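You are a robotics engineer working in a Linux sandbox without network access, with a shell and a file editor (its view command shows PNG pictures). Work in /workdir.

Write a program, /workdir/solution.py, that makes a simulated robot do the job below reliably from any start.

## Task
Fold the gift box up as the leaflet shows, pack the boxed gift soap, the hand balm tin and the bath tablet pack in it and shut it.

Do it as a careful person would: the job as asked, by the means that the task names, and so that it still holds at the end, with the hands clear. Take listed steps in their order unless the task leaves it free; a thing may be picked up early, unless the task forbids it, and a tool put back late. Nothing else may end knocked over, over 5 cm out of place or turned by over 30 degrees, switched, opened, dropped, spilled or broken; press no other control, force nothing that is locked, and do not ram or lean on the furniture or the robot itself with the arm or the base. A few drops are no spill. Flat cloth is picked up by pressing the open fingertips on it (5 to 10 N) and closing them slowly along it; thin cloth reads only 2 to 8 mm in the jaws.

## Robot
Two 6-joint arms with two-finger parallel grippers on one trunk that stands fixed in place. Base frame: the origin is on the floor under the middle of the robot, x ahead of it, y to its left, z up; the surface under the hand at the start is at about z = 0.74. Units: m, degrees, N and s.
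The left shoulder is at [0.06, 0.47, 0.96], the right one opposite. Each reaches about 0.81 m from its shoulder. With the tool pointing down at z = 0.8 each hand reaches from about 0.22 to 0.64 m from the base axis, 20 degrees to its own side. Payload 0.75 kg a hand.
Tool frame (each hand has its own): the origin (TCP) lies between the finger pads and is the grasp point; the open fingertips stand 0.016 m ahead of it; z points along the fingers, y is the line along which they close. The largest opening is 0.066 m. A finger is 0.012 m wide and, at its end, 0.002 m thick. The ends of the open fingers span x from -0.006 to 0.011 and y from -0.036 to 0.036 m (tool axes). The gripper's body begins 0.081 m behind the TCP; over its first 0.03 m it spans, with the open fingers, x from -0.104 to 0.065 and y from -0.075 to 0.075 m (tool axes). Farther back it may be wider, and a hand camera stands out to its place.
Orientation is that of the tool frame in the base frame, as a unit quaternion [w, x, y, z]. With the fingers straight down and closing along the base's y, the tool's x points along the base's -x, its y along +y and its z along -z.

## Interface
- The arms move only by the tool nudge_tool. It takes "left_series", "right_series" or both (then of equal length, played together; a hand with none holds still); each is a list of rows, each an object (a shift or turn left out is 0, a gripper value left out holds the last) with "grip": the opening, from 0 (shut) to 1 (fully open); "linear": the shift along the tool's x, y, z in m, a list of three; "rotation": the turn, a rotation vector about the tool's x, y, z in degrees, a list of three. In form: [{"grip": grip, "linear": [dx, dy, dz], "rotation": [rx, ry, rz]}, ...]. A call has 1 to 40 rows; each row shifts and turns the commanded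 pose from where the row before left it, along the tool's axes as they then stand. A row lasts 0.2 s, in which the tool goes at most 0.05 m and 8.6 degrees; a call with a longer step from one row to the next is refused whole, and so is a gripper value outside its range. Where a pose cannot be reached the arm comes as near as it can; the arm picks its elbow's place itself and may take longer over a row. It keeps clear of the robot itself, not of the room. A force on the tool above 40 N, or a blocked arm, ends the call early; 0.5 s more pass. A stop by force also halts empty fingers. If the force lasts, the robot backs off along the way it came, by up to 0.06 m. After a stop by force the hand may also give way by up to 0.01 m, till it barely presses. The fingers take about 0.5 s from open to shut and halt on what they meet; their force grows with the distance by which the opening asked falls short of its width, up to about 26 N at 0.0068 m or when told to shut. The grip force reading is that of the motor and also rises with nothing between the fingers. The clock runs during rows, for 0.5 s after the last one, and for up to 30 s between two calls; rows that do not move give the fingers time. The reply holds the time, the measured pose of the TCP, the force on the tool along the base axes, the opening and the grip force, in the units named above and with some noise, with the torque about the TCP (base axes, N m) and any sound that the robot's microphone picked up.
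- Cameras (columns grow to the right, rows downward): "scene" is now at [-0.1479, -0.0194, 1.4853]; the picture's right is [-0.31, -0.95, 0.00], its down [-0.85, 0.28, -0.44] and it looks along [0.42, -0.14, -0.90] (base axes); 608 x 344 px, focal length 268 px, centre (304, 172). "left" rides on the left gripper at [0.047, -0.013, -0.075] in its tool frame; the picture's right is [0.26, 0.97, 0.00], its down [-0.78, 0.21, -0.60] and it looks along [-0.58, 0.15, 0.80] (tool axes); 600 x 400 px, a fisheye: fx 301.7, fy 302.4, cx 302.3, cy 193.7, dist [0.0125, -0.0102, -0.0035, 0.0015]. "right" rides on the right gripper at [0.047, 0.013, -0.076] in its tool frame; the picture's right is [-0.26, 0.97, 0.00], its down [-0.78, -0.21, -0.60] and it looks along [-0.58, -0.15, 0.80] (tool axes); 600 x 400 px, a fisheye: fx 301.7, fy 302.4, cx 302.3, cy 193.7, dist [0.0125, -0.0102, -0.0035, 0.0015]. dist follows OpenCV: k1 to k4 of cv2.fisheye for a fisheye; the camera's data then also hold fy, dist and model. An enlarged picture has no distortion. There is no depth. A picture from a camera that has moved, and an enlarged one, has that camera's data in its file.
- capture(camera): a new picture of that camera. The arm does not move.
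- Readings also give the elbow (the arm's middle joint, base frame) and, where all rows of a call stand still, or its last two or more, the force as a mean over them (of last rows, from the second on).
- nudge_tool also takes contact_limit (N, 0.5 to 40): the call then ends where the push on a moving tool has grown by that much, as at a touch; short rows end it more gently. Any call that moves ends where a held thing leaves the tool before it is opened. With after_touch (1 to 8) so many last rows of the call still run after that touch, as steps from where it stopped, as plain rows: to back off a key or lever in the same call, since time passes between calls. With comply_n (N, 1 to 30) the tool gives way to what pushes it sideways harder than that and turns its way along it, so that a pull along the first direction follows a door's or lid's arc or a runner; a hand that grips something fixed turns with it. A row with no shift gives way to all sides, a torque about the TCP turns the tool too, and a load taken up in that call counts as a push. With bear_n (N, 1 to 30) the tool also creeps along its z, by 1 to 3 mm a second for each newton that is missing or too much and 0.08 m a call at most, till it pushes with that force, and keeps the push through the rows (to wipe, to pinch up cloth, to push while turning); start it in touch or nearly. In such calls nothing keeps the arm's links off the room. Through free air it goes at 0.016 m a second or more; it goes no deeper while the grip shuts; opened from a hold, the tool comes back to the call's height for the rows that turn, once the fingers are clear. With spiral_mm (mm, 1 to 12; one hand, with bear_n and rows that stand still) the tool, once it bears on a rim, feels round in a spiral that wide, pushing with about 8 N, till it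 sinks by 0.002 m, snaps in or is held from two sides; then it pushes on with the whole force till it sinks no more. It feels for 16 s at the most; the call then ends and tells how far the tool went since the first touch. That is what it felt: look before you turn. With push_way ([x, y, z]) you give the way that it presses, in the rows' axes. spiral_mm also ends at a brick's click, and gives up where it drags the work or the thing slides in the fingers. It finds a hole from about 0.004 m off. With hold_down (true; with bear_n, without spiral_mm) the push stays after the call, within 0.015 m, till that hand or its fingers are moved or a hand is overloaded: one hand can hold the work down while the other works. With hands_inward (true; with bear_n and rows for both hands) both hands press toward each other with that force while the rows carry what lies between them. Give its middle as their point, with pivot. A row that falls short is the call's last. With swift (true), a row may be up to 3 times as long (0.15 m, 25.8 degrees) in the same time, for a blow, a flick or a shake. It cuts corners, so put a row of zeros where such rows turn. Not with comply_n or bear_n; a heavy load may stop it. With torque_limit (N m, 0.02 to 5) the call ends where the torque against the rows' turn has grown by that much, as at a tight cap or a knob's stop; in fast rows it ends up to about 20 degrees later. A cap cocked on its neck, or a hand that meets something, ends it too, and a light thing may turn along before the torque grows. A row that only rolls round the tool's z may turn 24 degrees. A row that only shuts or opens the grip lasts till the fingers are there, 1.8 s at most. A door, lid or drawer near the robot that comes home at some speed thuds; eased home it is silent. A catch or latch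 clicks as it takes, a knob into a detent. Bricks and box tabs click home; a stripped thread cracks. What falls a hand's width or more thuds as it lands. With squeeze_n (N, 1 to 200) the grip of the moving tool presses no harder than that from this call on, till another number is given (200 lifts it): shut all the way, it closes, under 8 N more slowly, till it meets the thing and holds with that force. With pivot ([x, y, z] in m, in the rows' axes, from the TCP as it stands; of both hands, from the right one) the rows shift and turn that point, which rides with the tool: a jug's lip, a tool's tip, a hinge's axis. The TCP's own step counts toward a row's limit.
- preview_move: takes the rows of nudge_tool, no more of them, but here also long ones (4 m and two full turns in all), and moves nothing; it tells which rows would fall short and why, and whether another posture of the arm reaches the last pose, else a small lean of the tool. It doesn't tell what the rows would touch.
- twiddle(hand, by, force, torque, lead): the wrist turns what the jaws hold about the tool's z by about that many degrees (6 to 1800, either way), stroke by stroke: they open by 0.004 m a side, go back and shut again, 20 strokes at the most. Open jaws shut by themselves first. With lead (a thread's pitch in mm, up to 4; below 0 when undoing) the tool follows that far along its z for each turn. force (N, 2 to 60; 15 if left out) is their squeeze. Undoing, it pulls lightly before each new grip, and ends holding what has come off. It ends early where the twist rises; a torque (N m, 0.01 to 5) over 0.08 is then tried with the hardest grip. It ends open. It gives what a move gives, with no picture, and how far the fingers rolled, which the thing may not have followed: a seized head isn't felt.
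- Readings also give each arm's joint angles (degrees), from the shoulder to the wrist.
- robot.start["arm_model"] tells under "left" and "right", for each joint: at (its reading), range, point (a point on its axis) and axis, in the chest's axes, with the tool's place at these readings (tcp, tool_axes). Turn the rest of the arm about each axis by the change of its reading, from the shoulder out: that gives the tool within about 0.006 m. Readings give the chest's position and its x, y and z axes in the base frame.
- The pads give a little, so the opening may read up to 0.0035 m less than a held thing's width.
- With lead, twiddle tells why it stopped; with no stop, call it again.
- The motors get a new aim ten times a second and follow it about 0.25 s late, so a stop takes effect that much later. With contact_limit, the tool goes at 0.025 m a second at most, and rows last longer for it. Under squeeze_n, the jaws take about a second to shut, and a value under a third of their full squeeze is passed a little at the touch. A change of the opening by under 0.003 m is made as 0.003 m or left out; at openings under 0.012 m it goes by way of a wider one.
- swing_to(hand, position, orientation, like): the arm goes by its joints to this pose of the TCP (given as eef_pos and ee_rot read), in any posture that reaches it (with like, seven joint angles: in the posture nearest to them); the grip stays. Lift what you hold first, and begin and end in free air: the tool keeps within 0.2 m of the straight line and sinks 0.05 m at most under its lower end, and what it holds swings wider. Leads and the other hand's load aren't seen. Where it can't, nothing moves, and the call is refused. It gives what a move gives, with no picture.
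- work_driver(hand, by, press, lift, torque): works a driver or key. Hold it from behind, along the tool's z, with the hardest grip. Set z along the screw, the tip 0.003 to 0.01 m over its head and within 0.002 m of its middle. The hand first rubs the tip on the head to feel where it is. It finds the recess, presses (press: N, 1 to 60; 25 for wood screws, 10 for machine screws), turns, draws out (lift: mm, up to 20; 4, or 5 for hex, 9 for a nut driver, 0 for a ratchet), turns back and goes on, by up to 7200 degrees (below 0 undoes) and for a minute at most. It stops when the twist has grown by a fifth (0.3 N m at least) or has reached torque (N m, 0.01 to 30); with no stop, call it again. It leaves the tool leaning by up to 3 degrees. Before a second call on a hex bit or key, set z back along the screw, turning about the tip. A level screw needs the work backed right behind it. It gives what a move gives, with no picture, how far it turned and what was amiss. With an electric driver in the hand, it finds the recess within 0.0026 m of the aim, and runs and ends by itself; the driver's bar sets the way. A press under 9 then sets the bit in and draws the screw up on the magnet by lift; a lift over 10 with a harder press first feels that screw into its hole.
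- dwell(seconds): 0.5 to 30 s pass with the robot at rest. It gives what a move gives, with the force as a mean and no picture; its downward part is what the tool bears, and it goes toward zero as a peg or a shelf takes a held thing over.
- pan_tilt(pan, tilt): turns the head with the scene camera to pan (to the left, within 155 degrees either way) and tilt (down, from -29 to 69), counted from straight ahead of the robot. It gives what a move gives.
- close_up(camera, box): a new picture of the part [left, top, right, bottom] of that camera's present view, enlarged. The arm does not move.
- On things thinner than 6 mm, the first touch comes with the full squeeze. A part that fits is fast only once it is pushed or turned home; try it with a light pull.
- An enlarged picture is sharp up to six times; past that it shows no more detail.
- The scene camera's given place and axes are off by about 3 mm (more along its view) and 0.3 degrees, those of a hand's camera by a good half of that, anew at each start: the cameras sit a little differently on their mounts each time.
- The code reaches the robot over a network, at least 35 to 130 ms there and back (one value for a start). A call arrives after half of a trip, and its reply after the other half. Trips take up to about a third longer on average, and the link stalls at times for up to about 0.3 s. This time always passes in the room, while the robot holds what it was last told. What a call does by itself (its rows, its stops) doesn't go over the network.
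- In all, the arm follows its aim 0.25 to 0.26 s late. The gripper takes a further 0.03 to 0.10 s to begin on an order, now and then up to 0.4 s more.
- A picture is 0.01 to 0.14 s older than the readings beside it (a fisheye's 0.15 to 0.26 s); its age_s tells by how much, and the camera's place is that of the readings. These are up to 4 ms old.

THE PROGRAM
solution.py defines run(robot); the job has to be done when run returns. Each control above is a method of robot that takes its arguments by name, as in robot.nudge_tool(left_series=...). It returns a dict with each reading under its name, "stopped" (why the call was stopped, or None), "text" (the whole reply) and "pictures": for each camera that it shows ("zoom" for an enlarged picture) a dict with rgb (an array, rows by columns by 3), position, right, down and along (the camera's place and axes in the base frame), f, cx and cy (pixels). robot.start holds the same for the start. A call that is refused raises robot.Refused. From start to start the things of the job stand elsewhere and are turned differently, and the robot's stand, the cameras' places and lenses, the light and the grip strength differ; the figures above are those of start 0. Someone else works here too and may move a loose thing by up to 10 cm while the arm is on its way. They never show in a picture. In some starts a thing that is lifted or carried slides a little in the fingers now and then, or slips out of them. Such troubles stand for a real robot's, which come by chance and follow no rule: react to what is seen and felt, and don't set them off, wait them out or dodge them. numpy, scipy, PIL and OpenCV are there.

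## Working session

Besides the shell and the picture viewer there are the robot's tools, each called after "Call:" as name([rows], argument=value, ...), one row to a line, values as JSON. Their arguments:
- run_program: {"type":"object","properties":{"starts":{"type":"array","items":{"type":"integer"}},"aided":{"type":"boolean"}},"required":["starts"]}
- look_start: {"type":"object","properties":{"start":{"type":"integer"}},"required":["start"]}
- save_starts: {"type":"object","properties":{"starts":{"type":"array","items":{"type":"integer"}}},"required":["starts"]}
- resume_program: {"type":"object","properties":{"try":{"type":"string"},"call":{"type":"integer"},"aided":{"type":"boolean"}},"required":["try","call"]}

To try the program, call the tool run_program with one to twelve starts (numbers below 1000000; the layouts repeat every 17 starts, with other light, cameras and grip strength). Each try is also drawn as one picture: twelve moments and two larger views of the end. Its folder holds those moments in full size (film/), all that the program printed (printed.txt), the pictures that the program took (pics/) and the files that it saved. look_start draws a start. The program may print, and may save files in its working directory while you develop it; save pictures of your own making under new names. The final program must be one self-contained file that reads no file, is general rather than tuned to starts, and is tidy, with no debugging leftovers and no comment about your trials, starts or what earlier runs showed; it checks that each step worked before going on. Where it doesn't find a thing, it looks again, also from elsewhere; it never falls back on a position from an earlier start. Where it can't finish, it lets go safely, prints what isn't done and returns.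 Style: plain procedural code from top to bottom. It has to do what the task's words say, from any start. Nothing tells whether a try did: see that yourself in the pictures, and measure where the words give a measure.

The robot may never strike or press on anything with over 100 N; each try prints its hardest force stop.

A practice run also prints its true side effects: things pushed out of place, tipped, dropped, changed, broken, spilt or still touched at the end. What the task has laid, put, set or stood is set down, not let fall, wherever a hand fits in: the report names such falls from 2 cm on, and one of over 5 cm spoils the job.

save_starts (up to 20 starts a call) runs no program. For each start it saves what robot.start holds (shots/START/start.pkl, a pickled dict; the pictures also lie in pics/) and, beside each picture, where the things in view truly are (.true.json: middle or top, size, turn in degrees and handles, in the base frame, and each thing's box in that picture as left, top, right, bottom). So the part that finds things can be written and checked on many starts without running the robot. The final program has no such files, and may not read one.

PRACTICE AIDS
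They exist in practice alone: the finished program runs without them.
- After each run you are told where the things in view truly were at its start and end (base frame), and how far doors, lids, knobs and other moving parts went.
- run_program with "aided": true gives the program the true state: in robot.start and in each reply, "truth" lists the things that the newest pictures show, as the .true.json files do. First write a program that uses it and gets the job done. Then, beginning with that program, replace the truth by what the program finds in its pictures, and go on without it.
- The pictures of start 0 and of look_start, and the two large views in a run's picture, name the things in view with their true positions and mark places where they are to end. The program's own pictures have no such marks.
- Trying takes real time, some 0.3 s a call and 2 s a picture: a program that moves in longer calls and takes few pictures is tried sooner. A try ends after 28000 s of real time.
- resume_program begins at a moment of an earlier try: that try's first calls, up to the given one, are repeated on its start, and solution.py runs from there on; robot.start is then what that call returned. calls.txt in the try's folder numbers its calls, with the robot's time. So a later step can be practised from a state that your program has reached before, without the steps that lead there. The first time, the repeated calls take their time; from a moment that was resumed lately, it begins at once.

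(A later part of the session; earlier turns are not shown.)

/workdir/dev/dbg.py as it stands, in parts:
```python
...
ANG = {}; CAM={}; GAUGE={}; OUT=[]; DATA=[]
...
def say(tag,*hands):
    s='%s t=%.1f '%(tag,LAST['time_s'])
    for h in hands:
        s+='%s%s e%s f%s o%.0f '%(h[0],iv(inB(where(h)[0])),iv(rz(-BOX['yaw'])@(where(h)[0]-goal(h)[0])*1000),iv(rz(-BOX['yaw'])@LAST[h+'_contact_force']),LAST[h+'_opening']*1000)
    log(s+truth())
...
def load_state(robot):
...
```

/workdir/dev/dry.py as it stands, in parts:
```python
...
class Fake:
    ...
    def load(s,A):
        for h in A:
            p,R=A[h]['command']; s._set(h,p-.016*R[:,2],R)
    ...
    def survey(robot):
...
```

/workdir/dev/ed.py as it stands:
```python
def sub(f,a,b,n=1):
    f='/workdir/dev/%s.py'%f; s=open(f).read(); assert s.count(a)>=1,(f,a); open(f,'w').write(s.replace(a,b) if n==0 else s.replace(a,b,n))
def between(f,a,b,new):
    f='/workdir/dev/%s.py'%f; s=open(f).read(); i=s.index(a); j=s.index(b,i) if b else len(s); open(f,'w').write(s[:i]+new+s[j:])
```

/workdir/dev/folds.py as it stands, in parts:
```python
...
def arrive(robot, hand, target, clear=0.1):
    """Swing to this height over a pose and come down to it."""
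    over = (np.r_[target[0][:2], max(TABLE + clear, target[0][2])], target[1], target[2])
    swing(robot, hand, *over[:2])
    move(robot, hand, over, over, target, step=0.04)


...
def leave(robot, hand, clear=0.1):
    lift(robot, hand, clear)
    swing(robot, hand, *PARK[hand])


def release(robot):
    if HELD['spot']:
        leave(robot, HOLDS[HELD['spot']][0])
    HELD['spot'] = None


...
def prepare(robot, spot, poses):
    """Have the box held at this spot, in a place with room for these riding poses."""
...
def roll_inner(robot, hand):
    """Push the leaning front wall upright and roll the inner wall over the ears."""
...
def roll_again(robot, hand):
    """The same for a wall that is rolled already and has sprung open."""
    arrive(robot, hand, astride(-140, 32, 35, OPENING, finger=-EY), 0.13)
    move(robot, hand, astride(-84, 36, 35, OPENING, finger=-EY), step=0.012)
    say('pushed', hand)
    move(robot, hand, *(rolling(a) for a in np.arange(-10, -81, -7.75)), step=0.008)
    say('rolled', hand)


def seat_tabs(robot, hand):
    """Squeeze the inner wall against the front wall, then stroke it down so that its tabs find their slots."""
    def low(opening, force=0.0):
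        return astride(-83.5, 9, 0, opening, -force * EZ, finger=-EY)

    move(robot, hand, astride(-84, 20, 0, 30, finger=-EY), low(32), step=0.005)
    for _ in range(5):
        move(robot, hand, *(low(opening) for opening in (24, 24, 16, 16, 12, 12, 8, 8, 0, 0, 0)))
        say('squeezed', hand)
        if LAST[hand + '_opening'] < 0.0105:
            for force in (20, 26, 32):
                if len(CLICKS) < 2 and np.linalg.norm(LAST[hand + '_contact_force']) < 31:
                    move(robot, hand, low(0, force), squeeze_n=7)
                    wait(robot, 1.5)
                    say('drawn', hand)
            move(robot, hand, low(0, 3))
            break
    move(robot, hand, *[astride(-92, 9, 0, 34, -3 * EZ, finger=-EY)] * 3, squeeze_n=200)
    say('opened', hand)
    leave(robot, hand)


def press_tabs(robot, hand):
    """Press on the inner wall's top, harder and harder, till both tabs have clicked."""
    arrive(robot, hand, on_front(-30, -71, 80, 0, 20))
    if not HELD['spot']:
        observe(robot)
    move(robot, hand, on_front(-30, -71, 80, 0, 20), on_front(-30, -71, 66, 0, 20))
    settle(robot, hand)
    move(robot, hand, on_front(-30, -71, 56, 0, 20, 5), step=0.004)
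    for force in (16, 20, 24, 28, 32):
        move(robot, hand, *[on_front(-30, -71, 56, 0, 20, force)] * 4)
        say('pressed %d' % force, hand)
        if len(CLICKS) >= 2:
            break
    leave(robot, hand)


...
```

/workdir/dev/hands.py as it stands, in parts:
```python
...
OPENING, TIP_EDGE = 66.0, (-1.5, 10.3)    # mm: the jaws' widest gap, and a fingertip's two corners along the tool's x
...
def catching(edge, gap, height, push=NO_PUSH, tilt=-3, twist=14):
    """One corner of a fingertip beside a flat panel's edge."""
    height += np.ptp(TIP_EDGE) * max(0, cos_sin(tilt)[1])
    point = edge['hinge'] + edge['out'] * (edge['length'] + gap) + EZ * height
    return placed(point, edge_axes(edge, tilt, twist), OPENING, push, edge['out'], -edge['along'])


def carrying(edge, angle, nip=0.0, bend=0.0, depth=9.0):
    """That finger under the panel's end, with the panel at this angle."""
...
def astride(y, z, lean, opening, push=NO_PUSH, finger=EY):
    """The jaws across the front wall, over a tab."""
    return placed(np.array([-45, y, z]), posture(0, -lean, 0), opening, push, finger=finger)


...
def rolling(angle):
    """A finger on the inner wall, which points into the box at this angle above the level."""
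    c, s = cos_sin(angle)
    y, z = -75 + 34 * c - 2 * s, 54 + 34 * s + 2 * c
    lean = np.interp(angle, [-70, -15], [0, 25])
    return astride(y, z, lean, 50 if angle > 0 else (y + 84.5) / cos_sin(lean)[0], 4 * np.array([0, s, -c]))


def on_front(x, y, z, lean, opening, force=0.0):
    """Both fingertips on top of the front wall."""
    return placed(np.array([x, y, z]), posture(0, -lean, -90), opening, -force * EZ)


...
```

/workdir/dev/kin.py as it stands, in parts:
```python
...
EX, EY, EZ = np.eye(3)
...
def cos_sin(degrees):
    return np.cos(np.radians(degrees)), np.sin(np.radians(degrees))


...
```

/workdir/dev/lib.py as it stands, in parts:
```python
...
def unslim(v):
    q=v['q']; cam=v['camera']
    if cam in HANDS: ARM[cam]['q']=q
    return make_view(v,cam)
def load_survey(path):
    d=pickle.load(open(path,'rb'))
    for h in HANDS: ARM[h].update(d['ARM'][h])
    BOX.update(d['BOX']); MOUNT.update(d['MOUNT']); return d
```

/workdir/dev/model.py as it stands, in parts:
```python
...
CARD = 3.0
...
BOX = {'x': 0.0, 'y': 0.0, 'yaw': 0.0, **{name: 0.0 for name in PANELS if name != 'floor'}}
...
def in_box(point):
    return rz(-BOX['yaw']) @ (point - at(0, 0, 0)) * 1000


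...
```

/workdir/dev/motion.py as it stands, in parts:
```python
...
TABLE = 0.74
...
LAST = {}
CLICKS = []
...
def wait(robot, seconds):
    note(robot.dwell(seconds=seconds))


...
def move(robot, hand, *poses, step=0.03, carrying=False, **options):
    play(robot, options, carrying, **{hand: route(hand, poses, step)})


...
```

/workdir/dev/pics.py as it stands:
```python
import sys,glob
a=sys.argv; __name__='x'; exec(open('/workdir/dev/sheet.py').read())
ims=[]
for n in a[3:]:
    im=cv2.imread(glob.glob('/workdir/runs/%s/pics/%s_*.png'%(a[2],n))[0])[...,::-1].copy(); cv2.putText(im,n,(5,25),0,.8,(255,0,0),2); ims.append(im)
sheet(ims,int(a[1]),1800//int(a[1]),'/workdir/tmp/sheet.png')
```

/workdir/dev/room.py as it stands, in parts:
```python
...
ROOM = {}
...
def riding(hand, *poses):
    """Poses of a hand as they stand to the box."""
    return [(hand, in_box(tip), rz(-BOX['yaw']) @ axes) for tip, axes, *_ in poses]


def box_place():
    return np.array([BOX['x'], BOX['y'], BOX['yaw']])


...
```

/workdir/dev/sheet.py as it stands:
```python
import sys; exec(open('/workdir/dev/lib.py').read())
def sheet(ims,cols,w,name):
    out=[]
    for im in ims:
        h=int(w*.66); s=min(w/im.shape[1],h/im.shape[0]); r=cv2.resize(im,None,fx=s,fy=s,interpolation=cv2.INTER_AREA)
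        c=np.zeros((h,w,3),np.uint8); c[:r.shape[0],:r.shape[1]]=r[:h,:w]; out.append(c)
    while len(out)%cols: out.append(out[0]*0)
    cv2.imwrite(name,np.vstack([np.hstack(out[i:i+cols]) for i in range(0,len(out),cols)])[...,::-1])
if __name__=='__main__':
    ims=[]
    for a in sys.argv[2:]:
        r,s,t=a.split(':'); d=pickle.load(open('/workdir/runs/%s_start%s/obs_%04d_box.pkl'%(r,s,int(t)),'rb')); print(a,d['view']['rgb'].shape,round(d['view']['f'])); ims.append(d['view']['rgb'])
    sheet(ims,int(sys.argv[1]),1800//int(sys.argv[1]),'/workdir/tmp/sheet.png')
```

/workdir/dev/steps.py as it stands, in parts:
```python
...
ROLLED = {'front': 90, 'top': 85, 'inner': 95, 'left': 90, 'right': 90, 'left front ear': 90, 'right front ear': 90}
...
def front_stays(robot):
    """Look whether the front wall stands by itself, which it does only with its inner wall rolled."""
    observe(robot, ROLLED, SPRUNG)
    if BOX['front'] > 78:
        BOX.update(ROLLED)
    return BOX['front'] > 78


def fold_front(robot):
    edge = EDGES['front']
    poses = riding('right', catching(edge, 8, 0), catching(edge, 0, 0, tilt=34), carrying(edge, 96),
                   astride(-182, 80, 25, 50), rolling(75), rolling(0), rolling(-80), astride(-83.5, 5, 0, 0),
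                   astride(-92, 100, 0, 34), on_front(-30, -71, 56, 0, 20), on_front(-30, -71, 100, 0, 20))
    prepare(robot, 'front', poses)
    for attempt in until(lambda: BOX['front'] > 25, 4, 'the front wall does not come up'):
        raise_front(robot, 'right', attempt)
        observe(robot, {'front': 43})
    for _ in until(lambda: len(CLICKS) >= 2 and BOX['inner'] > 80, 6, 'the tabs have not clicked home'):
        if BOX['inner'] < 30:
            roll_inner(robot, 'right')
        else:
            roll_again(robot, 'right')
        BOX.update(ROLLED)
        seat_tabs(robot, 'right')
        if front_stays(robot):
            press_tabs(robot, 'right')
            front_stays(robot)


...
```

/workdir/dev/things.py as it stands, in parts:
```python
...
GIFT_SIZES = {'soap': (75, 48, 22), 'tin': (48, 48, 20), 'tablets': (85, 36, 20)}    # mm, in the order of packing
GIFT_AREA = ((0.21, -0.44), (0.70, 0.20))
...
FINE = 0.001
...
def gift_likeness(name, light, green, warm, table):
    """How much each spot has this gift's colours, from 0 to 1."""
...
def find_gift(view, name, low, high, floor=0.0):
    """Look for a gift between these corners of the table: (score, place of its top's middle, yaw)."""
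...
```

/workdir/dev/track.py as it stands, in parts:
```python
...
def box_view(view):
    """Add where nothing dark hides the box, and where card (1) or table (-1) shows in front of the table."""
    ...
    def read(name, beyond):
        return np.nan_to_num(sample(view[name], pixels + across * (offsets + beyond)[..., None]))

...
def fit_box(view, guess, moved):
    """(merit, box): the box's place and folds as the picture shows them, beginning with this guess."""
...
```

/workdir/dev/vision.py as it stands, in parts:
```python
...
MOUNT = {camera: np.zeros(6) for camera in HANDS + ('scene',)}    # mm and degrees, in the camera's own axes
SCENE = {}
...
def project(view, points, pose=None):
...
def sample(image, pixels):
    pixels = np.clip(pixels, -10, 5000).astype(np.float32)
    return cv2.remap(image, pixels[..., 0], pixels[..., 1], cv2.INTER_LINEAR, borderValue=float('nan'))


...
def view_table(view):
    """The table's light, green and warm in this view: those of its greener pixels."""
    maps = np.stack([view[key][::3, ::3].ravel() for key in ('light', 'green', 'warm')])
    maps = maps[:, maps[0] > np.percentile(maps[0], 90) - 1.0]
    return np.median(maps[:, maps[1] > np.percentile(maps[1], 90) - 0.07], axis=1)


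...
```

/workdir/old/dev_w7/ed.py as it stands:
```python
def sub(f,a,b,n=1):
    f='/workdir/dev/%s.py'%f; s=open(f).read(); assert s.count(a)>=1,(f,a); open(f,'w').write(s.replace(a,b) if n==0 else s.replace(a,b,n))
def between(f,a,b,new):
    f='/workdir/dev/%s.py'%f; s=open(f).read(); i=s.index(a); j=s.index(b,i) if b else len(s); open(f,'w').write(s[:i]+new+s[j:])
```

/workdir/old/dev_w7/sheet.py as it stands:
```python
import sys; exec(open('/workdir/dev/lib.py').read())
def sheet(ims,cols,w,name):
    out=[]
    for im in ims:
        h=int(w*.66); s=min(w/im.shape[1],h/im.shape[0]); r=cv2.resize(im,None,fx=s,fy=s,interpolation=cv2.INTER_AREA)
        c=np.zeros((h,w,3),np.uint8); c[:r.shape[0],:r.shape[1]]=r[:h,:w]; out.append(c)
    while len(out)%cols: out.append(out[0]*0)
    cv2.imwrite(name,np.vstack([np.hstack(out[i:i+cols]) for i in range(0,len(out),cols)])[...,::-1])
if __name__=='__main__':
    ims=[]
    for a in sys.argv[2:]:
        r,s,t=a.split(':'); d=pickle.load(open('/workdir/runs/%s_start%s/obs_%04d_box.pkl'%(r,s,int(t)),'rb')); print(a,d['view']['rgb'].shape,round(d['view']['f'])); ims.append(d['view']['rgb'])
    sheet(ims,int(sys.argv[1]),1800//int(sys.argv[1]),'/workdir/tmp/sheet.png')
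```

```bash
cd /workdir && cut -c1-200 runs/077_start112/out.txt
```

```text
  !! 4.90 times; it has an f, cx and cy of its own
OBS t=738.1 @(389,70,-3) 237 0.95 F:48 R:94 moved(-7,-4,-2) | err(2,0,1) I=65 T=31
OBS t=738.1 @(389,70,-3) 241 0.95  moved(0,0,0) | err(2,0,1) 
{'box': ([0.388, 0.067, 0.741], -4.0, 0), 'right side': 91.9, 'right back ear': 83.5, 'left back ear': 84.9, 'right front ear': 88.6, 'left side': 91.4, 'front wall': 51.3, 'inner wall': 65.4, 'left f
pushed t=749.9 r(-41,-55,61) e(0,1,2) f(-5,-10,3) o66 lf=90 F=90 rf=90
rolled -10 t=751.3 r(-45,-64,39) e(-5,0,-4) f(-3,-9,4) o46 box=389,69,1 y-5 t0 I=78 T=42 F=78
rolled -25 t=752.4 r(-45,-62,35) e(-5,2,-3) f(-4,-12,2) o41 I=82 T=45 F=84
rolled -40 t=753.5 r(-45,-63,32) e(-5,4,0) f(-5,-13,3) o36 I=86 T=49 F=87
rolled -55 t=754.6 r(-45,-66,30) e(-4,4,3) f(-2,-8,4) o29 I=91 T=54 F=89
rolled -70 t=755.7 r(-45,-68,28) e(-4,5,5) f(3,8,1) o22 I=98 T=58 F=90
rolled -80 t=756.7 r(-43,-71,24) e(-2,5,3) f(4,10,-1) o16 I=105 T=62
squeezed t=761.7 r(-41,-78,8) e(0,5,-1) f(8,19,-2) o8 box=388,66,1 y-4 t0 I=116 T=64
drawn t=765.3 r(-41,-79,7) e(0,4,-2) f(7,17,8) o9 I=114 T=66
drawn t=768.5 r(-42,-79,6) e(-1,4,-3) f(5,11,10) o9 box=388,65,1 y-4 t0 I=111 T=69
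drawn t=771.7 r(-43,-80,3) e(-3,3,-6) f(5,13,15) o9 box=388,64,1 y-4 t0
opened t=774.8 r(-43,-74,7) e(-2,0,-2) f(-5,-10,3) o34 box=387,63,1 y-3 t0 I=98 F=88 T=58
OBS t=778.7 @(389,66,-3) 243 0.95 F:49 R:94 moved(-1,-4,0) | err(2,0,0) I=67 T=31
```

```bash
cd /workdir && cat > dev/x_t.py <<'E'
def rerolling(angle):
    c, s = cos_sin(angle)
    y, z = -75 + 34 * c - 2 * s, 54 + 34 * s + 2 * c
    lean = np.interp(angle, [-45, -10], [0, 18])
    return astride(y, z, lean, (y + 84.5) / cos_sin(lean)[0], np.array([0, 3, -4 * c]))

def run(robot):
    load_state(robot); ANG.clear()
    front_stays(robot); front_stays(robot)
    hand='right'
    arrive(robot, hand, astride(-140, 32, 35, OPENING, finger=-EY), 0.13)
    move(robot, hand, astride(-84, 40, 35, OPENING, 3*EY, finger=-EY), step=0.012)
    say('pushed', hand)
    move(robot, hand, *(rerolling(a) for a in np.arange(5,-81,-7.7)), step=0.008)
    say('rolled', hand)
    BOX.update(ROLLED)
    def low(opening, force=0.0):
        return astride(-83.5, 14, 0, opening, -force * EZ, finger=-EY)
    move(robot, hand, *(low(opening) for opening in (16, 16, 12, 12, 8, 8, 0, 0, 0)))
    say('squeezed', hand)
    for force in (20,26,32,38,44):
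        move(robot, hand, low(0, force), squeeze_n=12)
        wait(robot, 1.5)
        say('drawn %d'%force, hand)
        if len(CLICKS)>=2: break
    move(robot, hand, low(0, 3))
    move(robot, hand, *[astride(-92, 9, 0, 34, -3 * EZ, finger=-EY)] * 3, squeeze_n=200)
    say('opened', hand)
    leave(robot, hand)
    if front_stays(robot):
        press_tabs(robot,hand)
        front_stays(robot)
E
./mk x_t run=073_start112 t=674.5
```

```text
  NEAR before rolled {'hands': '-4(-11,-1,129)'}
  NEAR before squeezed {'hands': '-4(-11,-1,126)'}
dry ok: calls 27 drags None time 43 cpu 0
resume 073_start112 call [('386', 's')] 674.8
```

Call:
resume_program(try="072_start112", call=420, aided=true)

```text
start 112: the program ran to its end; ended at 801 s after 34 calls; force stops 0; side effects: none; picture: runs/078_start112/film.png
truly, at the start (base frame, m): gift box middle [0.414, 0.246, 0.741], turned 1.0 degrees; boxed gift soap middle [0.27, -0.099, 0.751], turned 109.0 degrees; gift box inside top [0.414, 0.248, 0.743], turned 1.0 degrees; hand balm tin middle [0.509, -0.038, 0.75], turned -21.0 degrees; bath tablet pack middle [0.425, -0.127, 0.75], turned 17.0 degrees; gift box front wall middle [0.415, 0.138, 0.741], turned to -0.0 degrees (shut 90.0, open 0.0); gift box left side middle [0.301, 0.244, 0.741], turned to -0.0 degrees (shut 90.0, open 0.0); gift box wall top middle [0.416, 0.108, 0.741], turned to -0.0 degrees (shut 90.0, open 0.0); gift box left front ear middle [0.302, 0.137, 0.741], turned to -0.0 degrees (shut 90.0, open 0.0); gift box back wall middle [0.412, 0.354, 0.741], turned to -0.0 degrees (shut 90.0, open 0.0); gift box right side middle [0.527, 0.247, 0.741], turned to -0.0 degrees (shut 90.0, open 0.0); gift box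 inner wall middle [0.416, 0.078, 0.741], turned to -0.0 degrees (shut 90.0, open 0.0); gift box right front ear middle [0.528, 0.14, 0.741], turned to -0.0 degrees (shut 90.0, open 0.0); gift box left back ear middle [0.299, 0.352, 0.741], turned to 0.0 degrees (shut 90.0, open 0.0); gift box right back ear middle [0.525, 0.355, 0.741], turned to 0.0 degrees (shut 90.0, open 0.0); leaflet middle [0.694, 0.2, 0.873], turned -96.0 degrees
truly, at the end (base frame, m): gift box middle [0.384, 0.059, 0.742], turned -3.0 degrees; boxed gift soap middle [0.287, -0.314, 0.751], turned 109.0 degrees; gift box inside top [0.384, 0.061, 0.743], turned -3.0 degrees; hand balm tin middle [0.487, -0.314, 0.75], turned -21.0 degrees; bath tablet pack middle [0.391, -0.234, 0.75], turned 15.0 degrees; gift box right back ear middle [0.445, 0.137, 0.767], turned to 83.5 degrees (shut 90.0, open 0.0); gift box right side middle [0.47, 0.054, 0.768], turned to 91.4 degrees (shut 90.0, open 0.0); gift box back wall middle [0.39, 0.167, 0.742], turned to -0.0 degrees (shut 90.0, open 0.0); gift box left back ear middle [0.332, 0.143, 0.767], turned to 84.9 degrees (shut 90.0, open 0.0); gift box inner wall middle [0.38, -0.015, 0.77], turned to 99.8 degrees (shut 90.0, open 0.0); gift box right front ear middle [0.436, -0.022, 0.767], turned to 89.6 degrees (shut 90.0, open 0.0); gift box front wall middle [0.38, -0.023, 0.768], turned to 89.6 degrees (shut 90.0, open 0.0); gift box wall top middle [0.38, -0.019, 0.795], turned to 79.3 degrees (shut 90.0, open 0.0); gift box left side middle [0.298, 0.064, 0.768], turned to 91.1 degrees (shut 90.0, open 0.0); gift box left front ear middle [0.323, -0.016, 0.767], turned to 89.6 degrees (shut 90.0, open 0.0); gift box lid middle [0.396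, 0.27, 0.741], turned to 0.0 degrees (shut 90.0, open 0.0)
truly, parts that move: gift box front wall turns from 90 (shut) to 0 (open) degrees: -0 at the start, -0 to 90.4 on the way, 89.6 at the end; gift box left side turns from 90 (shut) to 0 (open) degrees: -0 at the start, -0 to 91.4 on the way, 91.1 at the end; gift box wall top turns from 90 (shut) to 0 (open) degrees: -0 at the start, -0 to 80.4 on the way, 79.3 at the end; gift box left front ear turns from 90 (shut) to 0 (open) degrees: -0 at the start, -0 to 90 on the way, 89.6 at the end; gift box back wall turns from 90 (shut) to 0 (open) degrees: -0 at the start, -0.1 to 0.7 on the way, -0 at the end; gift box right side turns from 90 (shut) to 0 (open) degrees: -0 at the start, -0 to 91.9 on the way, 91.4 at the end; gift box inner wall turns from 90 (shut) to 0 (open) degrees: -0 at the start, -0 to 112.6 on the way, 99.8 at the end; gift box right front ear turns from 90 (shut) to 0 (open) degrees: -0 at the start, -0 to 90 on the way, 89.6 at the end
```

```bash
cd /workdir && cut -c1-200 runs/078_start112/out.txt
```

```text
  !! 4.90 times; it has an f, cx and cy of its own
OBS t=738.1 @(389,70,-3) 237 0.95 F:48 R:94 moved(-7,-4,-2) | err(2,0,1) I=65 T=31
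OBS t=738.1 @(389,70,-3) 241 0.95  moved(0,0,0) | err(2,0,1) 
pushed t=750.5 r(-41,-55,61) e(-1,1,1) f(-5,-10,2) o66 lf=90 F=90 rf=90
  !! stopped in row 14 (right hand): the held thing left the tool; the commanded pose is now the measured one
rolled t=755.4 r(-42,-71,24) e(-1,5,3) f(3,5,2) o16 box=389,69,1 y-5 t0 I=104 T=63
squeezed t=758.0 r(-40,-78,21) e(1,5,7) f(6,13,0) o8 box=388,67,2 y-4 t0 I=113 T=67
drawn 20 t=761.6 r(-40,-78,21) e(1,5,7) f(5,12,13) o9 box=388,66,2 y-4 t0
drawn 26 t=765.5 r(-41,-79,15) e(-1,4,1) f(4,10,13) o9 box=387,66,2 y-3 t0 I=111 T=69
drawn 32 t=768.7 r(-44,-82,8) e(-3,1,-6) f(4,11,14) o9 box=386,63,2 y-3 t0
drawn 38 t=771.9 r(-45,-84,5) e(-5,-1,-9) f(6,13,17) o9 box=385,61,2 y-3 t0 I=106 T=74
  !! heard: click, click
drawn 44 t=775.1 r(-45,-84,4) e(-5,-1,-10) f(7,13,24) o9 I=100 T=80
opened t=778.8 r(-43,-75,10) e(-2,-1,1) f(-5,-11,2) o34 box=384,58,2 y-3 t0 T=79
OBS t=782.7 @(385,63,-3) 223 0.97 R:93 lf:92 moved(-4,-7,0) | err(2,1,0) 
pressed 16 t=796.3 r(-31,-75,57) e(-1,0,1) f(-1,-6,18) o20 box=384,59,1 y-3 t0
OBS t=800.9 @(385,63,-3) 228 0.96 R:93 lf:84 moved(0,0,0) | err(2,0,0) lf?84/90 
```

```bash
cd /workdir && python3 - <<'E'
exec(open('dev/ed.py').read())
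sub('hands','''def on_front(x, y, z''','''def rolling_upright(angle):
    """The same, while the other finger presses the front wall against the ears."""
    c, s = cos_sin(angle)
    y, z = -75 + 34 * c - 2 * s, 54 + 34 * s + 2 * c
    lean = np.interp(angle, [-45, -10], [0, 18])
    return astride(y, z, lean, (y + 84.5) / cos_sin(lean)[0], np.array([0, 3, -4 * c]))


def on_front(x, y, z''')
sub('folds','''    move(robot, hand, astride(-84, 36, 35, OPENING, finger=-EY), step=0.012)
    say('pushed', hand)
    move(robot, hand, *(rolling(a) for a in np.arange(-10, -81, -7.75)), step=0.008)
    say('rolled', hand)


def seat_tabs(robot, hand):
''','''    move(robot, hand, astride(-84, 40, 35, OPENING, 3 * EY, finger=-EY), step=0.012)
    say('pushed', hand)
    move(robot, hand, *(rolling_upright(a) for a in np.arange(5, -81, -7.7)), step=0.008)
    say('rolled', hand)


def straddle_front(robot, hand):
    """Come down with a finger on either side of the standing front wall."""
    arrive(robot, hand, astride(-92, 70, 0, 40, finger=-EY))
    move(robot, hand, astride(-92, 25, 0, 40, finger=-EY), step=0.012)


def seat_tabs(robot, hand, squeeze):
''')
sub('folds','''            for force in (20, 26, 32):
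                if len(CLICKS) < 2 and np.linalg.norm(LAST[hand + '_contact_force']) < 31:
                    move(robot, hand, low(0, force), squeeze_n=7)
''','''            for force in (20, 26, 32, 38):
                if len(CLICKS) < 2 and np.linalg.norm(LAST[hand + '_contact_force']) < 29:
                    move(robot, hand, low(0, force), squeeze_n=squeeze)
''')
sub('folds','''def press_tabs(robot, hand):
    """Press on the inner wall's top, harder and harder, till both tabs have clicked."""''','''def press_tabs(robot, hand, least=16):
    """Press on the inner wall's top with at least this force, and harder till both tabs have clicked."""''')
sub('folds','''        if len(CLICKS) >= 2:
            break
    leave(robot, hand)''','''        if len(CLICKS) >= 2 and force >= least:
            break
    leave(robot, hand)''')
sub('steps','''        if BOX['inner'] < 30:
            roll_inner(robot, 'right')
        else:
            roll_again(robot, 'right')
        BOX.update(ROLLED)
        seat_tabs(robot, 'right')
        if front_stays(robot):
            press_tabs(robot, 'right')
''','''        first = BOX['inner'] < 30
        if first:
            roll_inner(robot, 'right')
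        else:
            release(robot)
            prepare(robot, 'front', rolled)
            (straddle_front if front_stays(robot) else roll_again)(robot, 'right')
        BOX.update(ROLLED)
        seat_tabs(robot, 'right', 7 if first else 12)
        if front_stays(robot):
            press_tabs(robot, 'right', 16 if first else 28)
''')
sub('steps','''    poses = riding('right', catching(edge, 8, 0), catching(edge, 0, 0, tilt=34), carrying(edge, 96),
                   astride(-182, 80, 25, 50), rolling(75), rolling(0), rolling(-80), astride(-83.5, 5, 0, 0),
                   astride(-92, 100, 0, 34), on_front(-30, -71, 56, 0, 20), on_front(-30, -71, 100, 0, 20))
    prepare(robot, 'front', poses)
''','''    rolled = riding('right', astride(-182, 80, 25, 50), rolling(75), rolling(0), rolling(-80), astride(-83.5, 5, 0, 0),
                    astride(-92, 100, 0, 34), on_front(-30, -71, 56, 0, 20), on_front(-30, -71, 100, 0, 20))
    prepare(robot, 'front', rolled + riding('right', catching(edge, 8, 0), catching(edge, 0, 0, tilt=34),
                                            carrying(edge, 96)))
''')
E
cat dev/room.py | sed -n 40,98p; cat dev/tgift.py dev/lib.py dev/aided.py; grep -n "close_up" runs/072_start108/calls.txt | tail -32 | tr '\n' ';'; ls runs/072_start108/pics | grep png | tail -40 | tr '\n' ' '
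```

```text
def clearance(points):
    """mm between these points and the platform or what stands on the table; the leaflet leans back."""
    platform = np.hypot(np.maximum(points[:, 0] - PLATFORM_X, 0), np.maximum(points[:, 2] - PLATFORM_Z, 0))
    return min(1000 * platform.min(), (room_at('things', points) + 400 * (points[:, 2] - TABLE)).min())


def leeway(hand, tip, axes, *_):
    """How far a pose is from the arm's limits (degrees) and from what is around (mm)."""
    q = inverse(hand, tip, axes)
    if q is None:
        return -100.0
    return min((q - LOW).min(), (HIGH - q).min(), q[2] - STRETCHED, clearance(tip + HAND_BODY @ axes.T) - 8)


def riding(hand, *poses):
    """Poses of a hand as they stand to the box."""
    return [(hand, in_box(tip), rz(-BOX['yaw']) @ axes) for tip, axes, *_ in poses]


def box_place():
    return np.array([BOX['x'], BOX['y'], BOX['yaw']])


def box_leeway(place, poses, enough=-np.inf):
    """The least leeway of poses that ride with the box, were it at this place."""
    spin, middle, least = rz(place[2]), np.array([place[0], place[1], TABLE]), ROOMY
    for hand, tip, axes in poses:
        if least <= enough:
            break
        tip, axes = middle + spin @ tip / 1000, spin @ axes
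        least = min(least, leeway(hand, tip, axes))
        fingers = tip + HAND_BODY[[0, 12]] @ axes.T
        if tip[2] < TABLE + 0.012:
            least = min([least, room_at('table', fingers).min() + 8]
                        + [gift_distance(gift, fingers).min() - 6 for gift in loose_gifts()])
    return least


def best_place(poses, yaws=range(-20, 21, 4)):
    """(leeway, place) of the place where the box should lie for these poses."""
    def free_around(x, y, yaw):
        points = [x, y, TABLE] + outline @ rz(yaw).T
        return min([clearance(points) + 8] + [gift_distance(gift, points).min() - 10 for gift in loose_gifts()])

    here, outline = box_place(), (box_outline(BOX) - at(0, 0, 0)) @ rz(BOX['yaw'])
    places = np.stack(np.meshgrid(np.arange(0.29, 0.46, 0.01), np.arange(-0.07, 0.17, 0.01), yaws), -1).reshape(-1, 3)
    costs = np.linalg.norm((places - here) * [40, 40, 0.08], axis=1) + 0.2 * np.abs(places[:, 2])
    best_score, best, tight = -np.inf, (-100.0, here), min(free_around(*here) - 3, 12)
    for k in np.argsort(costs):
        enough = best_score + costs[k]
        if ROOMY <= enough:
            break
        least = free_around(*places[k])
        if least > enough:
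            least = min(least, box_leeway(places[k], poses, enough))
        if least > enough and all(free_around(*on_the_way) > tight for on_the_way in np.linspace(here, places[k], 8)):
            best_score, best = least - costs[k], (least, places[k])
    return best
exec(open('/workdir/dev/ttrack.py').read().split("\nif __name__")[0])
TRUE={'soap':'boxed gift soap','tin':'hand balm tin','tablets':'bath tablet pack'}
for run in sys.argv[1:]:
  for f in sorted(glob.glob('/workdir/runs/%s/obs_*_gifts.pkl'%run)):
    d=pickle.load(open(f,'rb')); MOUNT.update(d['MOUNT']); BOX.update(d['BOX']); v=unslim(d['view']); s=f[14:-10]
    for n in GIFT_SIZES:
        sc,p,y=find_gift(v,n,*GIFT_AREA); t=[t for t in d['truth'] if t['name']==TRUE[n]]
        s+=' | %.2f'%sc
        if t: e=1000*(p[:2]-t[0]['centre'][:2]-d['d'][:2]); s+=' %.0f,%.0f,%.0f'%(*e,0 if n=='tin' else (y-t[0]['yaw']+90)%180-90)
    print(s)
import os,pickle,sys
os.environ['DRY']='1'
_parts=['kin','motion','model','vision','setup']+[p for p in ('things','hands','room','track') if os.path.exists('/workdir/dev/%s.py'%p)]
for _p in _parts: exec(compile(open('/workdir/dev/%s.py'%_p).read(),_p,'exec'))
def unslim(v):
    q=v['q']; cam=v['camera']
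    if cam in HANDS: ARM[cam]['q']=q
    return make_view(v,cam)
def load_survey(path):
    d=pickle.load(open(path,'rb'))
    for h in HANDS: ARM[h].update(d['ARM'][h])
    BOX.update(d['BOX']); MOUNT.update(d['MOUNT']); return d


def slim(v): return {a:b for a,b in v.items() if a not in('light','green','warm','red','card','brown','lit','pose','evidence')}
TRUE={'soap':'boxed gift soap','tin':'hand balm tin','tablets':'bath tablet pack'}
LONG={'right':'right side','left':'left side','front':'front wall','top':'wall top','inner':'inner wall','back':'back wall','flap':'lid flap','right wing':'right lid wing','left wing':'left lid wing'}
def true_angles(): return {n:ANG.get(LONG.get(n,n),0.0) for n in PANELS if n!='floor'}
def record(kind,view,**more):
    pickle.dump(dict(kind=kind,t=LAST['time_s'],view=slim(view),MOUNT=MOUNT,offsets={h:ARM[h]['offset'] for h in HANDS},q={h:ARM[h]['q'] for h in HANDS},open={h:LAST[h+'_opening'] for h in HANDS},truth=LAST.get('truth'),**more),open('obs_%04d_%s.pkl'%(LAST['time_s'],kind),'wb'))
def seen_box(view,box,support,outcomes):
    s=truth(); t=true_box(); seen=[k['name'][9:] for k in LAST.get('truth',[])]; e=''
    if t is not None:
        p=np.array([box[n] for n in PLACE]); GAUGE.setdefault('d',p-t); e='err'+iv((p-t-GAUGE['d'])*[1000,1000,1])
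        e+=''.join(' %s?%.0f/%.0f'%(SHORT[LONG.get(n,n)],box[n],a) for n,a in true_angles().items() if n in FOLDS and LONG.get(n,n) in seen and abs(box[n]-a)>4)
    record('box',view,before=dict(BOX),outcomes=outcomes,fit=box,seen=seen,angles=true_angles())
    log('OBS t=%.1f @%s %d %.2f %s moved%s | %s %s'%(LAST['time_s'],iv([1000*box['x'],1000*box['y'],box['yaw']]),len(support),np.mean(support>0),' '.join('%s:%.0f'%(SHORT[LONG.get(n,n)],box[n]) for n in FOLDS if abs(box[n]-BOX[n])>2),
        iv([1000*(box['x']-BOX['x']),1000*(box['y']-BOX['y']),box['yaw']-BOX['yaw']]),e,' '.join(k for k in s.split() if k[:2] in('T=','I='))))
    save_state()
def gift_error(name,place):
    for t in LAST.get('truth',[]):
        if t['name']==TRUE[name] and 'd' in GAUGE: return 'e'+iv(1000*(place[:2]-t['centre'][:2]-GAUGE['d'][:2]))+(' TILT%d z%d'%(t['tilt'],1000*t['centre'][2]-740) if t['tilt']>5 or t['centre'][2]>.757 else '')
    return ''
def seen_gifts(view,missing):
    now=str([np.round(g['place']/.01) for g in GIFTS.values()])
    if missing or now!=GAUGE.get('gifts'):
        record('gifts',view,d=GAUGE.get('d'),BOX=dict(BOX)); GAUGE['gifts']=now
        log('GIFTS',*['%s%s%.0f %s'%(n,'IN'+iv(in_box(g['place'])[:2])if g['packed'] else iv(g['place'][:2]*1000),g['yaw'],gift_error(n,g['place'])) for n,g in GIFTS.items()],*missing); save_state()
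def seen_gift(gift,score,place,yaw):
    log('SIGHT %s %.2f %s dyaw %.0f'%(gift['name'],score,iv(1000*(place-gift['place'])[:2]),(yaw-gift['yaw']+90)%180-90))
if DRY:
    def observe(robot,*outcomes):
        if outcomes: BOX.update(outcomes[0])
    def find_gifts(robot): pass
    def sight_gift(robot,hand,gift): return True
    _carry=carry_gift; _drag=drag_gift
    def drag_gift(robot,gift,toward): _drag(robot,gift,toward); gift['place']=gift['place']+[.05,-.02,0]
    def carry_gift(robot,hand,gift,grasp,height,target):
        _carry(robot,hand,gift,grasp,height,target); p,y=target(); gift.update(place=p+.02*EZ,yaw=y,packed=p[2]>TABLE)
376:376 645.0 s close_up;390:390 675.6 s close_up;400:400 699.3 s close_up;409:409 723.0 s close_up;419:419 747.5 s close_up;422:422 754.2 s close_up;425:425 758.5 s close_up;434:434 771.0 s close_up;438:438 777.6 s close_up;448:448 800.7 s close_up;458:458 824.8 s close_up;461:461 834.0 s close_up;464:464 840.8 s close_up;471:471 852.3 s close_up;474:474 856.8 s close_up;483:483 868.5 s close_up;484:484 868.8 s close_up;496:496 884.5 s close_up;505:505 897.5 s close_up;506:506 897.9 s close_up;515:515 911.5 s close_up;521:521 924.8 s close_up;522:522 925.1 s close_up;533:533 939.4 s close_up;542:542 951.7 s close_up;543:543 952.0 s close_up;544:544 953.1 s close_up;550:550 964.9 s close_up;551:551 965.3 s close_up;554:554 971.0 s close_up;564:564 991.1 s close_up;582:582 1025.0 s close_up;374_zoom.png 381_zoom.png 391_zoom.png 406_zoom.png 418_zoom.png 424_zoom.png 439_zoom.png 450_zoom.png 459_zoom.png 470_zoom.png 473_zoom.png 476_zoom.png 486_zoom.png 490_zoom.png 500_zoom.png 511_zoom.png 514_zoom.png 517_zoom.png 525_zoom.png 528_zoom.png 537_zoom.png 538_zoom.png 542_right.png 550_zoom.png 560_zoom.png 561_zoom.png 565_right.png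 570_zoom.png 576_zoom.png 577_zoom.png 581_right.png 588_zoom.png 598_zoom.png 599_zoom.png 600_zoom.png 606_zoom.png 607_zoom.png 610_zoom.png 620_zoom.png 639_zoom.png 
```

```bash
cd /workdir && cat > tmp/t108.py <<'E'
exec(open('/workdir/dev/lib.py').read())
import json,glob
d=load_survey('runs/073_start108/survey.pkl')
room,view=pickle.load(open('runs/073_start108/room.pkl','rb')); ROOM.update(room); SCENE['view']=unslim(d['scene'])
f=sorted(glob.glob('runs/073_start108/obs_*_gifts.pkl'))[-1]; g=pickle.load(open(f,'rb')); BOX.update(g['BOX']); MOUNT.update(g['MOUNT'])
print(g['view'].keys()); print(json.load(open('runs/072_start108/pics/577_zoom.json')))
def pic(n):
    j=json.load(open('runs/072_start108/pics/%d_zoom.json'%n)); v=dict(g['view']); v['rgb']=cv2.imread('runs/072_start108/pics/%d_zoom.png'%n)[...,::-1].copy()
    for k in ('f','cx','cy'): v[k]=j[k]
    return unslim(v)
v=box_view(pic(576)); BOX.update(fit_box(v,dict(BOX),[])[1]); print(box_place())
for n in (561,577,599,607):
    v=pic(n)
    for name in GIFT_SIZES:
        s,p,y=find_gift(v,name,*GIFT_AREA); s2,p2,y2=find_gift(v,name,p[:2]-.07,p[:2]+.07,CARD)
        print(n,name,'%.2f'%s,in_box(p).round(),y,'| %.2f'%s2,in_box(p2).round(),y2)
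E
python3 tmp/t108.py; python3 dev/pics.py 2 072_start108 577 581 599 607
```

```text
dict_keys(['position', 'right', 'down', 'along', 'f', 'cx', 'cy', 'age_s', 'rgb', 'camera', 'axes', 'q'])
{'position': [-0.1326, 0.0105, 1.4994], 'right': [0.1403, -0.9901, 0.0], 'down': [-0.7804, -0.1106, -0.6154], 'along': [0.6094, 0.0863, -0.7882], 'f': 682.2, 'cx': 144.9, 'cy': 122.2, 'age_s': 0.027}
[ 0.334108   -0.01776685 -8.21618289]
561 soap 0.58 [26. 24. 22.] 170.0 | 0.59 [24. 23. 25.] 172.0
561 tin 0.69 [  -3. -314.   20.] 0.0 | 0.68 [  -5. -313.   23.] 0.0
561 tablets 0.52 [  88. -219.   20.] 55.0 | 0.53 [  85. -219.   23.] 55.0
577 soap 0.65 [26. 24. 22.] 172.0 | 0.65 [24. 23. 25.] 172.0
577 tin 0.68 [-42.  25.  20.] 0.0 | 0.69 [-44.  25.  23.] 0.0
577 tablets 0.52 [  88. -219.   20.] 55.0 | 0.52 [  85. -219.   23.] 55.0
599 soap 0.68 [27. 27. 22.] 170.0 | 0.68 [25. 27. 25.] 170.0
599 tin 0.68 [-42.  25.  20.] 0.0 | 0.69 [-44.  25.  23.] 0.0
599 tablets 0.41 [-54. -24.  20.] 3.0 | 0.41 [-56. -25.  23.] 3.0
607 soap 0.68 [25. 26. 22.] 170.0 | 0.68 [24. 25. 25.] 170.0
607 tin 0.67 [-44.  25.  20.] 0.0 | 0.67 [-45.  25.  23.] 0.0
607 tablets 0.35 [ 23. -33.  20.] 171.0 | 0.38 [ 21. -34.  23.] 171.0
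```

View /workdir/tmp/sheet.png

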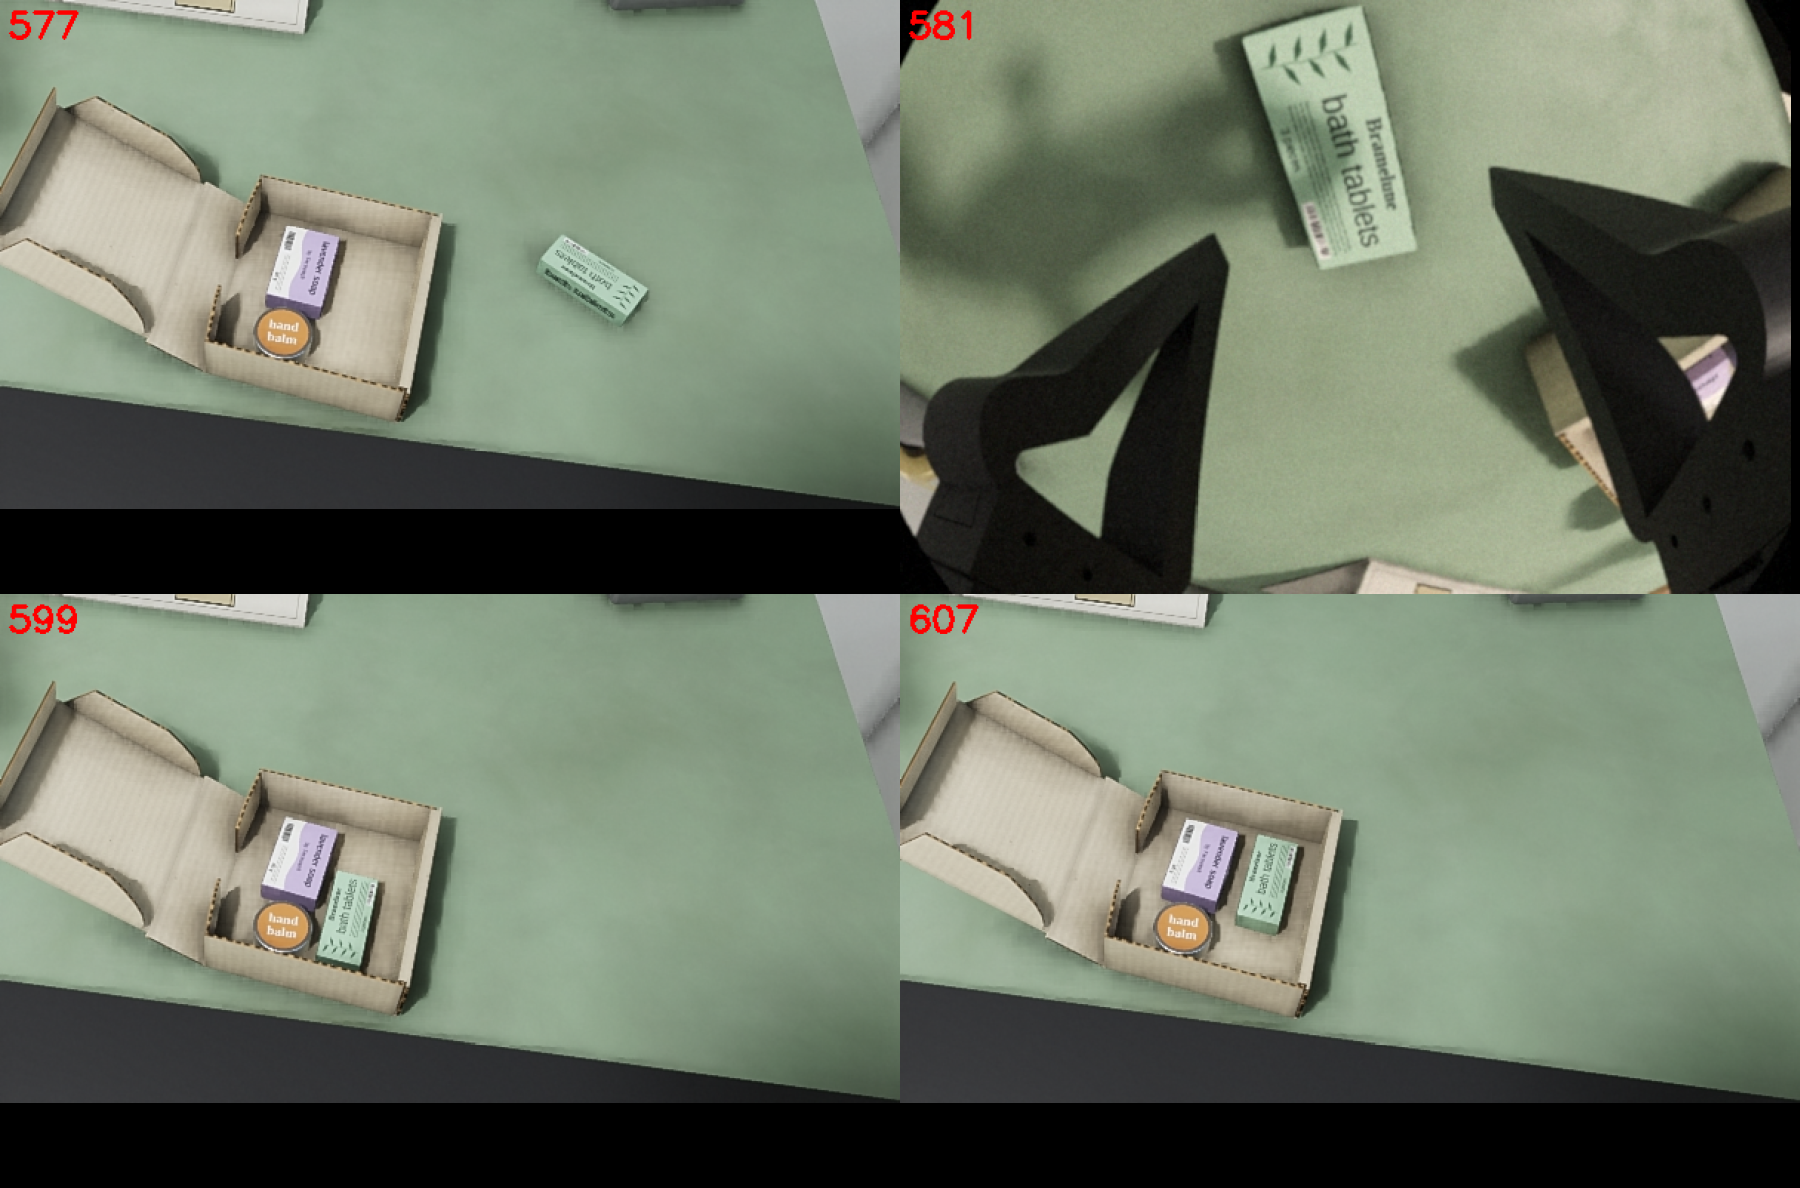

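```bash
cd /workdir && cat >> tmp/t108.py <<'E'
ims=[]
for n in (577,599,607):
    view=pic(n); low,high=(0.21,-0.3),(0.5,0.1)
    x, y = np.meshgrid(*(np.arange(a, b, FINE) for a, b in zip(low, high)))
    pixels = project(view, np.dstack([x, y, np.full_like(x, TABLE+.02)])); table = view_table(view)
    maps = [np.nan_to_num(sample(view[key], pixels), nan=fill) for key, fill in zip(('light', 'green', 'warm'), table)]
    L = gift_likeness('tablets', *maps, table).astype(np.float32)
    ims.append(np.vstack([np.clip((maps[1]-table[1])*2.5+.5,0,1),L]))
    print(table)
cv2.imwrite('tmp/sheet.png',cv2.resize(np.hstack(ims)*255,None,fx=1.3,fy=1.3))
E
python3 tmp/t108.py | tail -3; grep -n "def make_view" -A32 dev/vision.py; python3 dev/tgift.py '070*' '073*' | awk '{print $1,$(NF-1),$NF}' | awk -F'[/ ]' '{a[$1]=a[$1]" | "$3" "$4} END{for(k in a)print k,a[k]}'
```

```text
[4.9969406  0.14446944 0.0209341 ]
[5.003871   0.1436817  0.02080965]
[5.0035634  0.14372957 0.02092648]
8:def make_view(picture, camera):
9-    u, _, vt = np.linalg.svd(np.c_[picture['right'], picture['down'], picture['along']])
10-    rgb = cv2.GaussianBlur(picture['rgb'].astype(np.float32), (0, 0), 0.8) + 4
11-    log = np.log(rgb)
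12-    return dict(picture, camera=camera, axes=u @ vt, q=ARM[camera]['q'] if camera in HANDS else None,
13-                light=log.mean(2), green=log[..., 1] - 0.6 * log[..., 0] - 0.4 * log[..., 2],
14-                warm=log[..., 0] - log[..., 2], red=log[..., 0] - log[..., 1])
15-
16-
17-def look(robot, camera):
18-    if camera in HANDS:
19-        wait(robot, 0.5)
20-    return make_view(robot.capture(camera=camera)['pictures'][camera], camera)
21-
22-
23-def camera_pose(view, offset=None, mount=None):
24-    """Where the camera truly was."""
25-    camera, place, axes = view['camera'], view['position'], view['axes']
26-    mount = MOUNT[camera] if mount is None else mount
27-    place, axes = place + axes @ mount[:3] / 1000, axes @ rx(mount[3]) @ ry(mount[4]) @ rz(mount[5])
28-    if camera in HANDS:
29-        read_tip, read_axes = forward(camera, view['q'])
30-        tip, true_axes = forward(camera, view['q'] + (ARM[camera]['offset'] if offset is None else offset))
31-        error = true_axes @ read_axes.T
32-        place, axes = tip + error @ (place - read_tip), error @ axes
33-    return place, axes
34-
35-
36-def project(view, points, pose=None):
37-    place, axes = pose or camera_pose(view)
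38-    d = (points - place) @ axes
39-    if view.get('model') == 'fisheye':
40-        r = np.hypot(d[..., 0], d[..., 1]) + 1e-9[ WARN:0@4.522] global loadsave.cpp:1063 imwrite_ Unsupported depth image for selected encoder is fallbacked to CV_8U.
Traceback (most recent call last):
  File "/workdir/dev/tgift.py", line 9, in <module>
    if t: e=1000*(p[:2]-t[0]['centre'][:2]-d['d'][:2]); s+=' %.0f,%.0f,%.0f'%(*e,0 if n=='tin' else (y-t[0]['yaw']+90)%180-90)
                                           ~~~~~~^^^^
TypeError: 'NoneType' object is not subscriptable
```

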